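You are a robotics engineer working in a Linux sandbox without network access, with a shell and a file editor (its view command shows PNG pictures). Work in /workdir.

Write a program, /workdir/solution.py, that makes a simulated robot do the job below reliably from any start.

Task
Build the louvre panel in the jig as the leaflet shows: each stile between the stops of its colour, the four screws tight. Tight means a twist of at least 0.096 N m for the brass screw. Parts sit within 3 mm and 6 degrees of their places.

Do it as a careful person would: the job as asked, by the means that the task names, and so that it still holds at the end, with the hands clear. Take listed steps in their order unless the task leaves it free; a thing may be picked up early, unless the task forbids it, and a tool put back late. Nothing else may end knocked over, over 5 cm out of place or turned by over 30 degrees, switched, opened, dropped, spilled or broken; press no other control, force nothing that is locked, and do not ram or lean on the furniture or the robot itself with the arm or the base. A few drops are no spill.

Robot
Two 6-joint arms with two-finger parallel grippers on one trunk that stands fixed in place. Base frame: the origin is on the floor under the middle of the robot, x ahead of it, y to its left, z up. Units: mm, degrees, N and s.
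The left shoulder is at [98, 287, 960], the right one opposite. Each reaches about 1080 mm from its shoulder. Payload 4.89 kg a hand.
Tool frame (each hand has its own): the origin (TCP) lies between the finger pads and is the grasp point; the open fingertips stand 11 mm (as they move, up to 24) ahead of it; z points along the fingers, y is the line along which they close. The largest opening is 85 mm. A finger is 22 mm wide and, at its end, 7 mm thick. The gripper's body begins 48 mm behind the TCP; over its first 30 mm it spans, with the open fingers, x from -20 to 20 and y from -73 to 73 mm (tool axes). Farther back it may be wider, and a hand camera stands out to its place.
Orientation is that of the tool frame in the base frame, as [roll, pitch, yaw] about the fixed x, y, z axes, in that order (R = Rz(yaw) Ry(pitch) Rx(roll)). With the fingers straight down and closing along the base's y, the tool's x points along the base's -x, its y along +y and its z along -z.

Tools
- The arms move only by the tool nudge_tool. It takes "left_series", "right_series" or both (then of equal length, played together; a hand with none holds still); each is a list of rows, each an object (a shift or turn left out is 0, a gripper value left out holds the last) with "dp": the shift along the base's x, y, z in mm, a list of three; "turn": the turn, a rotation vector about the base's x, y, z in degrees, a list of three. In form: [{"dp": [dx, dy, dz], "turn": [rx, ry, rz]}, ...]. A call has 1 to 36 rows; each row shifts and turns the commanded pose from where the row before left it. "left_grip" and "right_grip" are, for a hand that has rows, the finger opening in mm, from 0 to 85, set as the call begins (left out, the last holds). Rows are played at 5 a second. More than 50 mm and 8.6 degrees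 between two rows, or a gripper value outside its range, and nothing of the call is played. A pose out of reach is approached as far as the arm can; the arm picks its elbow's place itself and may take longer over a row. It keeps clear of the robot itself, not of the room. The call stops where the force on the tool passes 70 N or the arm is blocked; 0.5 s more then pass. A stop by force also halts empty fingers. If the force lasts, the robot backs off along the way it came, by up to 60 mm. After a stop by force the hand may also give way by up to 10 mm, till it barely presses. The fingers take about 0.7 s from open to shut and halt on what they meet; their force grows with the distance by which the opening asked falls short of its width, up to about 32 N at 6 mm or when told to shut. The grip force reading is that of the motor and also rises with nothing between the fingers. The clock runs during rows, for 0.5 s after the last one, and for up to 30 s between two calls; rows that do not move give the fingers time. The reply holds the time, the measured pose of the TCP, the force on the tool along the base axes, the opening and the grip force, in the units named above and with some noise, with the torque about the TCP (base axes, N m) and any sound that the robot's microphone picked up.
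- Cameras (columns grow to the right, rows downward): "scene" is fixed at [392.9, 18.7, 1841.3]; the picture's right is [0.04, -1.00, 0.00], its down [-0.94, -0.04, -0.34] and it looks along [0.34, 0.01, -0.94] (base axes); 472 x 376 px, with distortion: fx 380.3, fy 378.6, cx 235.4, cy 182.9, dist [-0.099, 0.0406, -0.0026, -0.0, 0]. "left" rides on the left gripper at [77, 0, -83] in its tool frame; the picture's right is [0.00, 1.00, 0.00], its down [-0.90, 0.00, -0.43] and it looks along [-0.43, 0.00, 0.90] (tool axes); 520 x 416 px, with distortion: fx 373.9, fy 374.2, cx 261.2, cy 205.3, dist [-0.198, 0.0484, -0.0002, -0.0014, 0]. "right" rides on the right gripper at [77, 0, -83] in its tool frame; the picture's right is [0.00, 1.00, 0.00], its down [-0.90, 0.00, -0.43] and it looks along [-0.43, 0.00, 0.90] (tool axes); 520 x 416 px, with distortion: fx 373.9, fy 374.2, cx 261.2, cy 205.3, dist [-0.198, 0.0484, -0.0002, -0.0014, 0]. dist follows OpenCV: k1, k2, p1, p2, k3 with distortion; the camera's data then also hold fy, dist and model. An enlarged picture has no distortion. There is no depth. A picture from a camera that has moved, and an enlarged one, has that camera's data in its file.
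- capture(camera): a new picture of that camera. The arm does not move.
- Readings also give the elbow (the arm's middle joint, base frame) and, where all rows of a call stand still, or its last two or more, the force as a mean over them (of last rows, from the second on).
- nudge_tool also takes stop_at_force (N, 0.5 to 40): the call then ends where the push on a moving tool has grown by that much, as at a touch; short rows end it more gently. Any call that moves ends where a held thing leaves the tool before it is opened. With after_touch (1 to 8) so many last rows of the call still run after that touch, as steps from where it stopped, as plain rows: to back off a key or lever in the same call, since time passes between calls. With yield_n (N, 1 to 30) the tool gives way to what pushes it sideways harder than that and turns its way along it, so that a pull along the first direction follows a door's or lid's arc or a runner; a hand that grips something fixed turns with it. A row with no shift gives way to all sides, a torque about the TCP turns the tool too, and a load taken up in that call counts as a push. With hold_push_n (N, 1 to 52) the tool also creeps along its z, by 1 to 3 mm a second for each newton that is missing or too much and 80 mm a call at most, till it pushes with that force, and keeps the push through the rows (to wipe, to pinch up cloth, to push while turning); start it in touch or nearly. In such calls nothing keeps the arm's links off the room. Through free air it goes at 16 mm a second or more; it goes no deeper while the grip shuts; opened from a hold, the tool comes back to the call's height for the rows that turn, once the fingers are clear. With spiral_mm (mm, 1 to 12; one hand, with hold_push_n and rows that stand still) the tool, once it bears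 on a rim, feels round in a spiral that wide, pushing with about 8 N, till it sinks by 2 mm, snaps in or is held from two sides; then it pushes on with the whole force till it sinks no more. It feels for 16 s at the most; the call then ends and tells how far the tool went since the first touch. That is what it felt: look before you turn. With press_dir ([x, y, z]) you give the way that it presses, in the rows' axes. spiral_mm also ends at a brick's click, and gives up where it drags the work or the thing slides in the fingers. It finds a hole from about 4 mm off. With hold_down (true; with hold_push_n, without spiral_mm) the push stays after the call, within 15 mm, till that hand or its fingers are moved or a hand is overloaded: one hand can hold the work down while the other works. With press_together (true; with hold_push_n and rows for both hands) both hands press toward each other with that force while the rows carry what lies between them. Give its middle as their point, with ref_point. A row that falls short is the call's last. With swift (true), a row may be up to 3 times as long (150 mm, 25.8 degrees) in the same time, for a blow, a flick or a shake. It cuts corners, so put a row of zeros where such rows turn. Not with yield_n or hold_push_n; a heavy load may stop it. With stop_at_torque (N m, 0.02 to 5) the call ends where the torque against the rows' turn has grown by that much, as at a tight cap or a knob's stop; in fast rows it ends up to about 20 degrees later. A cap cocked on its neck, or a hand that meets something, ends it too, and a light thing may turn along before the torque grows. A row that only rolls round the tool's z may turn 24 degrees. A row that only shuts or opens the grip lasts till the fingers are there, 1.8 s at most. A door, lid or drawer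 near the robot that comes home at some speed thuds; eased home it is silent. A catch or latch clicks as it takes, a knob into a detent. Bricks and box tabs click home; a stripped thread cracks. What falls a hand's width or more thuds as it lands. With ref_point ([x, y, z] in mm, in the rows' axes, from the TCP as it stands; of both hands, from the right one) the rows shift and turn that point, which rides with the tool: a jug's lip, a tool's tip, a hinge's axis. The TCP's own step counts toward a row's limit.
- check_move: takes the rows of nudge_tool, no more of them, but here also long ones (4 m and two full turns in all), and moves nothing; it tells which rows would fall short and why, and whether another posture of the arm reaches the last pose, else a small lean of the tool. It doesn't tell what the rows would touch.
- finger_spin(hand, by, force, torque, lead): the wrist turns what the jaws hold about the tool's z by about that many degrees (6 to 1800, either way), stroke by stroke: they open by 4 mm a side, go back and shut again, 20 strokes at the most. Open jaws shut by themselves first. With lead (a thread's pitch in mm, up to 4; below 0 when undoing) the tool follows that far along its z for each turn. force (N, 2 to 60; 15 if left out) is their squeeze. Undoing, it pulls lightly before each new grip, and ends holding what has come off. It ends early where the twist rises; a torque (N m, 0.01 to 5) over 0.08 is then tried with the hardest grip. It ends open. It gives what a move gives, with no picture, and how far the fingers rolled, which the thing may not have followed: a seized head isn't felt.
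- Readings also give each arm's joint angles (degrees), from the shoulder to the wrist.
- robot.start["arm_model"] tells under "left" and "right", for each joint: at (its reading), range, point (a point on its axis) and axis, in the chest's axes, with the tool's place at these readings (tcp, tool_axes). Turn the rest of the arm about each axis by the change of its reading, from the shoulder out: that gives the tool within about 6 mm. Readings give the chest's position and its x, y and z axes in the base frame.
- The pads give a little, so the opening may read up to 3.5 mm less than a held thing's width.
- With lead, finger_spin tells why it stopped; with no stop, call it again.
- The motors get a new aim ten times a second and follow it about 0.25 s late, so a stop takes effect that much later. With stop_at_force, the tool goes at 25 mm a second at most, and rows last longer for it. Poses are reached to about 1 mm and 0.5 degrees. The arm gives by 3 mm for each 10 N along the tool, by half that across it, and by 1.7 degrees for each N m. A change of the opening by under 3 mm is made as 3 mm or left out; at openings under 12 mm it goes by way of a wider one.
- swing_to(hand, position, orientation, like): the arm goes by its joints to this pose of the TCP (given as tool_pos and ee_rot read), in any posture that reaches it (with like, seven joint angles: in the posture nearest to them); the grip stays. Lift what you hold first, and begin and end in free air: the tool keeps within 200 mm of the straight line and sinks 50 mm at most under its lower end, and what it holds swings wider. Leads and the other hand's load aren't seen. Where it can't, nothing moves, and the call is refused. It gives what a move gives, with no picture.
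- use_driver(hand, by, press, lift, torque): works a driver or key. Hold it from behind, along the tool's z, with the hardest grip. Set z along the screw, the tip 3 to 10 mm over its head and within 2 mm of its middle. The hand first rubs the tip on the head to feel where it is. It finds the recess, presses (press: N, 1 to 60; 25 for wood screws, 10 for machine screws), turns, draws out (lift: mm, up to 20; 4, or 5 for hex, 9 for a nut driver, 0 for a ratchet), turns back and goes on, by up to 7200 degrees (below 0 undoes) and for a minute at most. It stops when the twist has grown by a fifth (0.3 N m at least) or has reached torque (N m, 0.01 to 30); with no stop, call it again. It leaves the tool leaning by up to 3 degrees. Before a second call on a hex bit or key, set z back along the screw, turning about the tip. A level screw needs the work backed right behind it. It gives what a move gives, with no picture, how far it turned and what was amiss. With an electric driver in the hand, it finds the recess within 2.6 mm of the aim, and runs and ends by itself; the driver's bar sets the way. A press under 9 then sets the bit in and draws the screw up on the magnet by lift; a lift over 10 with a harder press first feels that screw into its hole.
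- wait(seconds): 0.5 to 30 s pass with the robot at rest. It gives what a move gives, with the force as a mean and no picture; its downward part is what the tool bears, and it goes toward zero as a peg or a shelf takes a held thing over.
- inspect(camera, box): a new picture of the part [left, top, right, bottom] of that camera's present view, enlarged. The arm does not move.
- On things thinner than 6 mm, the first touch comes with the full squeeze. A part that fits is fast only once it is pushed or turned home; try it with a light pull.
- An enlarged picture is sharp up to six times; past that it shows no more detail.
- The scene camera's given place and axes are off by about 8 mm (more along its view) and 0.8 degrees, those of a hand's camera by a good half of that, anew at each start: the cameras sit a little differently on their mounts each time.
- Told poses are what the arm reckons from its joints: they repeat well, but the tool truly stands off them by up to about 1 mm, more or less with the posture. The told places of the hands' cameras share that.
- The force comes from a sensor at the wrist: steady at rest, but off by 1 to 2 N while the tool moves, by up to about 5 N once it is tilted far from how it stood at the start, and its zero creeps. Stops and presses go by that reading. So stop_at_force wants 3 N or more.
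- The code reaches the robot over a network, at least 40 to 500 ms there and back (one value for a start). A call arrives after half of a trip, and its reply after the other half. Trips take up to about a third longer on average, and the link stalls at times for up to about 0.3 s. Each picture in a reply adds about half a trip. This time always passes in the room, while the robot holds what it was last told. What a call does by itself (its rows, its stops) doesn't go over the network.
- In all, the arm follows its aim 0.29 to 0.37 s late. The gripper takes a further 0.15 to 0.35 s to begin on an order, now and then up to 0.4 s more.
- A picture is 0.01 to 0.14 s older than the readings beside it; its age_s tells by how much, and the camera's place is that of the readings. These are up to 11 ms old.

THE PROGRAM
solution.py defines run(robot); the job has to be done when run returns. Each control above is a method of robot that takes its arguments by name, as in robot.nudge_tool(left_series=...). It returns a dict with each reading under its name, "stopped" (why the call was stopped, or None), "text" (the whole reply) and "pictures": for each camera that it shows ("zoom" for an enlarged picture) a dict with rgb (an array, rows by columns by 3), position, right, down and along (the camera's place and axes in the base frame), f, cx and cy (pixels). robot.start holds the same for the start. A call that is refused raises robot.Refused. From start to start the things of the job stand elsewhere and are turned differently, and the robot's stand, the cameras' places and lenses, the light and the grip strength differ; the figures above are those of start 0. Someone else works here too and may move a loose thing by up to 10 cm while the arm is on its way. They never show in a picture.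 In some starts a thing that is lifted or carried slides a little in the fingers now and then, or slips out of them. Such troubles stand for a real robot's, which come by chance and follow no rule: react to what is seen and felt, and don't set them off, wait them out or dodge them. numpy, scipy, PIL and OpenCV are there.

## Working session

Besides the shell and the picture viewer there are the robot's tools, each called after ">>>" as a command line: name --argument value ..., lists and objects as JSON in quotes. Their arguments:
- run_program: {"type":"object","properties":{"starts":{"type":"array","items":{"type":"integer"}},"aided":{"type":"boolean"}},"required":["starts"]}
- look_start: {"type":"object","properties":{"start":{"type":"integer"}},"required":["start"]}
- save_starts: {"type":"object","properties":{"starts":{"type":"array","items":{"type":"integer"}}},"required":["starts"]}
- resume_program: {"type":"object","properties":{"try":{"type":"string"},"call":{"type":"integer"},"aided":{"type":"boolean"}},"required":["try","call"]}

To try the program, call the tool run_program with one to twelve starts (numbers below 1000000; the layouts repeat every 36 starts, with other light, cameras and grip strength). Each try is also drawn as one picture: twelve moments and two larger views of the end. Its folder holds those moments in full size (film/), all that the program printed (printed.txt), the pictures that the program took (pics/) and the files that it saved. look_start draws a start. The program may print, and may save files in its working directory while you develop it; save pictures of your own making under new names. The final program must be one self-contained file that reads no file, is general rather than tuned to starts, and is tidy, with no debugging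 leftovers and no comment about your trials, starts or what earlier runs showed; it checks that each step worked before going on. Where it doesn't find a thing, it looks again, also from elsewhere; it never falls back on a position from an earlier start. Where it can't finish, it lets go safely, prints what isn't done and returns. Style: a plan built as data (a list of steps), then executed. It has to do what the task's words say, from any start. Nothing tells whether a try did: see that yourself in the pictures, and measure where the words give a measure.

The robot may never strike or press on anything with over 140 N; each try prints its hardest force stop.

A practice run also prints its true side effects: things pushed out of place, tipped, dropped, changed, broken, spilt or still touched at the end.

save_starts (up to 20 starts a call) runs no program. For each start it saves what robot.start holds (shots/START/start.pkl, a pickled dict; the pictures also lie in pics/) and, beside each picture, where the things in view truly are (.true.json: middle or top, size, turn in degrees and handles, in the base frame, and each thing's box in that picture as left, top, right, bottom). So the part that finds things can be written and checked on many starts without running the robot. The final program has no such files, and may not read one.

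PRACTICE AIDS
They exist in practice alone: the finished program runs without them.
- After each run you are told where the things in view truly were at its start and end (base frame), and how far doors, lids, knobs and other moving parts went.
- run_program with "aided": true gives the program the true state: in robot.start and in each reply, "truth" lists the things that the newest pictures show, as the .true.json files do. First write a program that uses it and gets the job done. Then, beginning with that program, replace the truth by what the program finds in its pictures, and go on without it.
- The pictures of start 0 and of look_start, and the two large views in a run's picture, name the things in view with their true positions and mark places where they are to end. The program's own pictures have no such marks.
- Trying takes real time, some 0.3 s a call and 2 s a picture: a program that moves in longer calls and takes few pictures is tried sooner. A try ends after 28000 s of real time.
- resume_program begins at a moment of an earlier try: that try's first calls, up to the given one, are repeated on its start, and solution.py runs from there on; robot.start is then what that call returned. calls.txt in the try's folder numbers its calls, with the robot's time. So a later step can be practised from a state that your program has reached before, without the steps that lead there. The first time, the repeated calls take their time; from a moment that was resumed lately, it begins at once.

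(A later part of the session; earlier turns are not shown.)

View /workdir/pics/s.png

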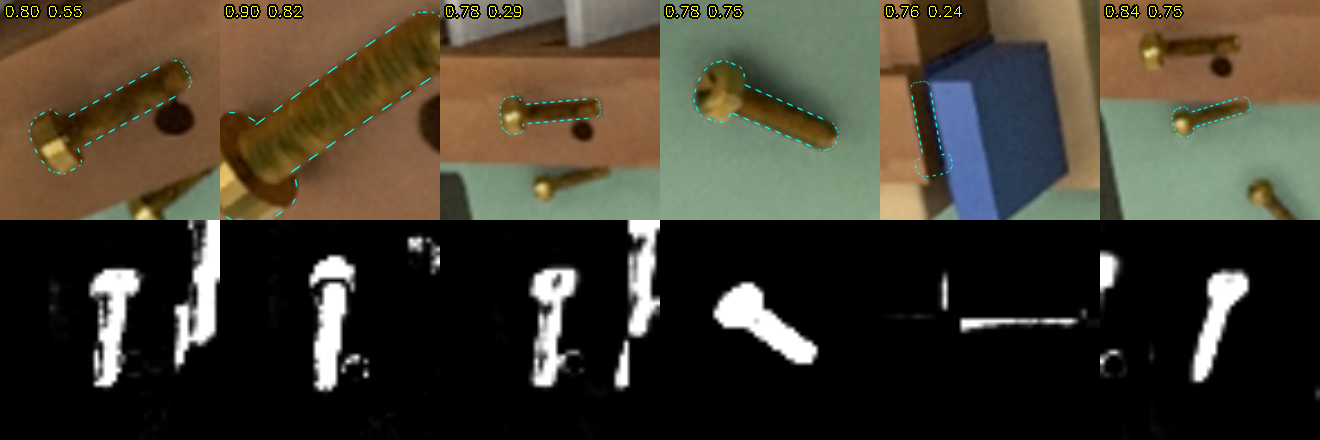

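```bash
cd /workdir && ls && wc -l src/*
```

```text
_x.py
_y.py
ba.py
base.py
c1.pkl
c1.py
c2.py
c3.py
c4.py
c5.py
cal.pkl
cal1.py
dev.py
devlib.py
ed.py
f1.py
f2.py
f3.py
f4.py
l.sh
m0.pkl
m1.py
m2.py
mk.sh
p.sh
pics
q1.py
q2.py
q3.py
q4.py
q5.py
q6.py
q7.py
q8.py
r.sh
runs
sheet.py
shots
show.py
solution.py
src
src_ctx5
src_old
start0
t1.py
t2.py
t3.py
t4.py
t5.py
t6.py
t7.py
t8.py
t9.py
th.py
th0.pkl
v1.py
v2.py
v3.py
w.sh
x.sh
y.sh
    15 src/00_head.py
    90 src/10_geometry.py
   220 src/20_shapes.py
   230 src/30_vision.py
   246 src/35_finding.py
    95 src/40_arms.py
   261 src/45_hand.py
   173 src/50_shop.py
   306 src/55_woodwork.py
   169 src/60_slats.py
   187 src/70_screws.py
   137 src/80_driver.py
    69 src/90_plan.py
  2198 total
```

```bash
cd /workdir && cat src/00_head* src/10_geometry* src/20_shapes*
```

```text
"""Builds the louvre panel in its jig: stiles, rails, slats, cover beads, then the four screws."""
import functools
import itertools

import cv2
import numpy as np
from scipy.ndimage import gaussian_filter1d
from scipy.optimize import least_squares, linear_sum_assignment
from scipy.spatial.transform import Rotation

BENCH = 740.0  # height of the bench top
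PLATE = BENCH + 12  # height of the jig's plate
BIT = 220.0  # from the electric driver's top to its tip
HOLDER = 42.0  # from the middle of the tool block to either driver
HOLE_X, HOLE_Y = 70.0, -5.0  # where a stile or a bead has its screw holes


# ---------------------------------------------------------------- geometry
# A pose is a 4 x 4 matrix. Lengths are in mm, angles in degrees.

def shift(x=0.0, y=0.0, z=0.0):
    T = np.eye(4)
    T[:3, 3] = x, y, z
    return T


def turn(x=0.0, y=0.0, z=0.0):
    """The pose that turns by the rotation vector (x, y, z)."""
    T = np.eye(4)
    T[:3, :3] = cv2.Rodrigues(np.radians([x, y, z], dtype=float))[0]
    return T


def nudged(T, d):
    """T, shifted by d[:3] and turned by d[3:] in its own axes."""
    return T @ shift(*d[:3]) @ turn(*d[3:])


def inverse(T):
    out = np.eye(4)
    out[:3, :3] = T[:3, :3].T
    out[:3, 3] = -T[:3, :3].T @ T[:3, 3]
    return out


def apply(T, points):
    return np.asarray(points, float) @ T[:3, :3].T + T[:3, 3]


def difference(A, B):
    """The shift and the turn, both in the base's axes, that take pose A to pose B."""
    return B[:3, 3] - A[:3, 3], Rotation.from_matrix(B[:3, :3] @ A[:3, :3].T).as_rotvec(degrees=True)


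def distance(A, B):
    """How far apart two poses are, as (mm, degrees)."""
    return tuple(np.linalg.norm(part) for part in difference(A, B))


def moved(T, dp=(0, 0, 0), dr=(0, 0, 0)):
    """T, shifted by dp and turned on the spot by dr, in the base's axes."""
    out = turn(*dr) @ T
    out[:3, 3] = T[:3, 3] + dp
    return out


def above(T, height):
    return shift(z=height) @ T


def between(A, B, step, angle):
    """Evenly spaced poses from A (left out) to B."""
    dp, dr = difference(A, B)
    n = int(max(1, np.ceil(np.linalg.norm(dp) / step), np.ceil(np.linalg.norm(dr) / angle)))
    return [moved(A, dp * k / n, dr * k / n) for k in range(1, n + 1)]


def flat(x, y, z, yaw):
    return shift(x, y, z) @ turn(z=yaw)


def yaw_of(T):
    return np.degrees(np.arctan2(T[1, 0], T[0, 0]))


def tilt_of(T):
    return np.degrees(np.arccos(np.clip(T[2, 2], -1, 1)))


def unit(v):
    return np.asarray(v, float) / np.linalg.norm(v)


def upright(T):
    """The turn about a bar's length that brings the face that is now uppermost to its top."""
    return max((turn(x=roll) for roll in (0, 90, 180, 270)), key=lambda R: (T @ R)[2, 2])


def spread_out(poses, points):
    """The same points, as each of these poses places them."""
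    return np.einsum("nij,mj->nmi", poses[:, :3, :3], points) + poses[:, None, :3, 3]


FINGERS_DOWN = turn(y=180)
HALF_TURNS = [np.eye(4), turn(z=180), turn(x=180), turn(y=180)]


# ---------------------------------------------------------------- shapes
# Each long part has its length along its own x, and its middle at its origin.

class Shape:
    """Edges to look for in pictures, and boxes that hide things and that the arms must miss."""

    def __init__(self, edges, boxes, piece=9.0):
        self.edges = np.array(edges, float).reshape(-1, 2, 3)
        boxes = np.array(boxes, float).reshape(-1, 3, 2)
        self.low, self.high = boxes.min(2), boxes.max(2)
        self.size = self.high.max(0, initial=0) - self.low.min(0, initial=0)
        mids, halves = [], []
        owners = []  # dev
        for a, b in self.edges:
            length = np.linalg.norm(b - a)
            trim = min(1.5, 0.2 * length) / length
            n = max(1, round(length / piece))
            for k in range(n):
                mids.append(a + (b - a) * (trim + (1 - 2 * trim) * (k + 0.5) / n))
                halves.append((b - a) * (1 - 2 * trim) * 0.5 / n)
                owners.append(owners[-1] + (k == 0) if owners else 0)  # dev
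        self.mids, self.halves = np.reshape(mids, (-1, 3)), np.reshape(halves, (-1, 3))
        self.owners = np.array(owners, int)  # dev

    def pieces(self, eye):
        """The middles and half lengths of the edge pieces that an eye at this point sees."""
        seen = self.meets(eye, self.mids, -0.15) == 1
        return self.mids[seen], self.halves[seen]

    def meets(self, eye, points, swell=0.0):
        """At what share of the way from the eye to each point the boxes, swollen by so many mm, are met; else 1."""
        way = points - eye
        way = np.where(np.abs(way) < 1e-6, 1e-6, way)[:, None]
        a, b = (self.low - swell - eye) / way, (self.high + swell - eye) / way
        enter, leave = np.minimum(a, b).max(2), np.maximum(a, b).min(2)
        return np.where((enter < leave) & (leave > 0), enter, 1.0).min(1, initial=1.0)

    def skin(self):
        """Points along the boxes' long edges, to stand for the shape while it is carried."""
        points = []
        for low, high in zip(self.low, self.high):
            counts = np.where(high - low == (high - low).max(), (high - low) // 12 + 2, 2).astype(int)
            points += itertools.product(*map(np.linspace, low, high, counts))
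        return np.array(points)


class Turned(Shape):
    """A round thing along z, given by the (radius, z) corners of its profile. Its edges are its outline."""

    def __init__(self, profile, piece):
        self.profile, self.piece = np.array(profile, float), piece
        spans = [(max(a[0], b[0]), a[1], b[1]) for a, b in zip(profile, profile[1:]) if b[1] - a[1] > 0.1]
        super().__init__([], [[(-r, r), (-r, r), (low, high)] for r, low, high in spans])

    def pieces(self, eye):
        edges, (radii, zs) = [], self.profile.T
        for r, z in self.profile:
            edges += circle(0, 0, z, r, max(12, round(6.3 * r / self.piece)))
        for (r, low), (s, high) in zip(self.profile, self.profile[1:]):
            touch = (r + (s - r) / (high - low) * (eye[2] - low)) / max(np.hypot(*eye[:2]), 1e-6)
            for a in np.arctan2(eye[1], eye[0]) + np.array([-1, 1]) * np.arccos(np.clip(touch, -1, 1)):
                edges += [((r * np.cos(a), r * np.sin(a), low), (s * np.cos(a), s * np.sin(a), high))] * int(abs(touch) < 1)
        cut = Shape(edges, [], self.piece)
        ways = (cut.mids - eye) / np.linalg.norm(cut.mids - eye, axis=1, keepdims=True)
        spots = cut.mids[:, None] + ways[:, None] * np.linspace(-1, 1, 161)[:, None] * np.ptp(zs)
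        depth = np.interp(spots[..., 2], zs, radii, 0, 0) - np.hypot(spots[..., 0], spots[..., 1])
        depth = np.minimum(depth, np.minimum(spots[..., 2] - zs[0], zs[-1] - spots[..., 2]))
        outer = depth.max(1) < 0.1
        return cut.mids[outer], cut.halves[outer]


def loop(points):
    return [(points[k - 1], points[k]) for k in range(len(points))]


def rectangle(xs, ys, z):
    return loop([(xs[0], ys[0], z), (xs[1], ys[0], z), (xs[1], ys[1], z), (xs[0], ys[1], z)])


def circle(x, y, z, radius, sides=8):
    angles = (np.arange(sides) + 0.5) * 2 * np.pi / sides
    r = radius * (1 + 0.5 * (np.pi / sides) ** 2 * 0.85)
    return loop([(x + r * np.cos(a), y + r * np.sin(a), z) for a in angles])


def box_edges(xs, ys, zs):
    uprights = [((x, y, zs[0]), (x, y, zs[1])) for x in xs for y in ys]
    return rectangle(xs, ys, zs[0]) + rectangle(xs, ys, zs[1]) + uprights


def around(*sizes):
    return [(-s / 2, s / 2) for s in sizes]


def stile_shape(side):
    """The teeth face +y. The grooves run down toward -x if side is 1, toward +x if it is -1."""
    edges = rectangle((-135, 135), (-15, 15), -18)
    edges += [((-135, -15, 18), (135, -15, 18))]
    for s in (-1, 1):
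        edges += [((135 * s, -15, 18), (135 * s, 15, 18))]
        edges += [((135 * s, y, -18), (135 * s, y, 18)) for y in (-15, 15)]
        edges += rectangle((105 * s, 133 * s), (-14, 3), 18) + circle(HOLE_X * s, HOLE_Y, 18, 2.65)
        edges += [((x * s, 5, 16.7), (x * s, 15, 16.7)) for x in (113.8, 126.2)]
        edges += [((x * s, 15, -14), (x * s, 15, 16.7)) for x in (113.8, 126.2)]
        edges += [((113.8 * s, 5, 18), (126.2 * s, 5, 18))]
    mouths = np.arange(-64, 97, 32.0)
    for x in mouths:
        edges += [(((x - 6.5) * side, 5, 17), ((x - 6.5) * side, 15, 17)),
                  (((x - 6) * side, 5, 18), ((x + 2) * side, 5, 18)),
                  (((x - 7) * side, 15, 17), ((x - 30) * side, 15, -6))]
    for a, b in zip([-112.5, *(mouths + 6)], [*(mouths - 7.5), 112.5]):
        edges += [((a * side, 15, 18), (b * side, 15, 18))]
    return Shape(edges, [around(270, 30, 36)])


def rail_shape():
    body = around(149, 30, 36)
    edges = [((-74.5, y, z), (74.5, y, z)) for y in (-15, 15) for z in (-18, 18)]
    boxes = [body]
    for s in (-1, 1):
        x, end = 74.5 * s, 84.5 * s
        boxes.append([(x, end), (-5.8, 5.8), (-14, 18)])
        edges += loop([(end, -5.8, -14), (end, 5.8, -14), (end, 5.8, 18), (end, -5.8, 18)])
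        edges += [((x, -15, -18), (x, 15, -18))]
        for t in (-1, 1):
            edges += [((x, 5.8 * t, 18), (x, 15 * t, 18)), ((x, 15 * t, -18), (x, 15 * t, 18))]
            edges += [((x, 5.8 * t, z), (end, 5.8 * t, z)) for z in (-14, 18)]
    return Shape(edges, boxes)


def bead_shape():
    body = around(270, 30, 8)
    edges = box_edges(*body)[:8] + circle(-HOLE_X, HOLE_Y, 4, 3) + circle(HOLE_X, HOLE_Y, 4, 3)
    return Shape(edges, [body])


def slat_shape():
    """Standing on edge, with its thickness along y."""
    body = around(169, 6.8, 37.4)
    return Shape(box_edges(*body), [body], piece=7.0)


def jig_shape():
    """The origin is the middle of the plate's top; the red stops are on the -x side."""
    plate = [(-124.4, 124.4), (-164.3, 164.3), (-12, 0)]
    edges, boxes = rectangle(plate[0], plate[1], 0), [plate]
    for s, t in itertools.product((-1, 1), repeat=2):
        xs, (inner, bevel, outer) = (78 * s, 118.7 * s), (136.7 * t, 140.6 * t, 152.6 * t)
        edges += [((xs[0], y, z), (xs[1], y, z))
                  for y, z in ((outer, 42), (bevel, 42), (inner, 40.5), (inner, 0), (outer, 0))]
        for x in xs:
            edges += [((x, bevel, 42), (x, outer, 42)), ((x, inner, 0), (x, outer, 0)),
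                      ((x, inner, 0), (x, inner, 40.5)), ((x, outer, 0), (x, outer, 42))]
        block = [(105.5 * s, 118.5 * s), (100.2 * t, 129.3 * t), (0, 41)]
        edges += rectangle(block[0], block[1], 41)
        boxes += [[xs, (inner, outer), (0, 42)], block]
    return Shape(edges, boxes)


def comb_shape():
    """The origin is on the bench; the slats stand across it, 32 mm apart."""
    racks = [[(-100, 100), (47.4 * s, 62.6 * s), (0, 22)] for s in (-1, 1)]
    return Shape([edge for rack in racks for edge in rectangle(*rack[:2], 22)], [[(-92, 92), (-50, 50), (0, 4)], *racks])


def block(xs, ys, zs):
    return Shape([], [[xs, ys, zs]])


def plain_block(length, width, height):
    body = [*around(length, width), (0, height)]
    return Shape(box_edges(*body), [body])


def ring(radius):
    return Shape(circle(0, 0, 0, radius, 12), [[*around(2 * radius, 2 * radius), (-1, -0.5)]])


def driver_shape():
    """The electric driver, upright, with the middle of the cross on its top at the origin."""
    edges = []
    for s in (-1, 1):
        edges += loop([(21 * s, -13, -94), (21 * s, 13, -94), (21 * s, 13, -30), (21 * s, -13, -30)])
        for swap in (slice(None), slice(None, None, -1)):
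            strokes = [((1.1 * s, t * 1.1), (1.1 * s, t * 5)) for t in (-1, 1)] + [((5 * s, -1.1), (5 * s, 1.1))]
            edges += [((*a[swap], 0), (*b[swap], 0)) for a, b in strokes]
    boxes = [[(-21, 21), (-21, 21), (-118, 0)], [(-13, 13), (-34, 34), (-146, -118)], [(-3, 3), (-3, 3), (-BIT, -146)]]
    return Shape(edges, boxes, piece=6.0)


def fingertip(gap):
    """How far the fingertips stand ahead of the TCP at this opening."""
    return np.sqrt(57.15 ** 2 - (gap / 2 - 6.1) ** 2) - 32.75


def gripper_shape(gap):
    """The pads' outline and the boxes of fingers and links, in the tool frame."""
    tip, half = fingertip(gap), gap / 2
    edges, boxes = [], []
    for s in (-1, 1):
        inner, outer = (half + 0.15) * s, (half + 6.7) * s
        edges += [((-11, inner, tip - 34), (-11, inner, tip - 5)), ((11, outer, tip - 12), (11, outer, tip - 4)),
                  ((10, inner, tip - 3.3), (10, outer, tip - 3.3))]
        boxes += [[(-10.9, 10.9), (inner, outer), (tip - 38, tip - 4.5)],
                  [(-7, 7), (inner, outer), (tip - 38, tip)],
                  [(-7, 7), (inner, (half + 14) * s), (tip - 45, tip - 9)],
                  [(-20, 20), ((half + 1) * s, (half + 17) * s), (tip - 70, tip - 36)],
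                  [(-15, 15), (inner, (half + 38) * s), (tip - 70, tip - 38)]]
    return Shape(edges, boxes, piece=4.0)


STILE = {"red": stile_shape(1), "blue": stile_shape(-1)}
RAIL, BEAD, SLAT, JIG = rail_shape(), bead_shape(), slat_shape(), jig_shape()
COMB, DRIVER, SCREW_BLOCK, TOOL_BLOCK = comb_shape(), driver_shape(), plain_block(190, 32, 15), plain_block(190, 70, 70)
SCREW = Turned([(1.8, -12), (2.4, -11), (2.4, 8.1), (4.65, 8.15), (4.65, 10.7), (3.7, 12)], 2.5)
TIP = Turned([(0.7, 0), (2.9, 6), (3, 60)], 4.0)  # the driver's bit
HOLE, SOCKET = ring(3), ring(5.2)  # in a bead, in the tool block
```

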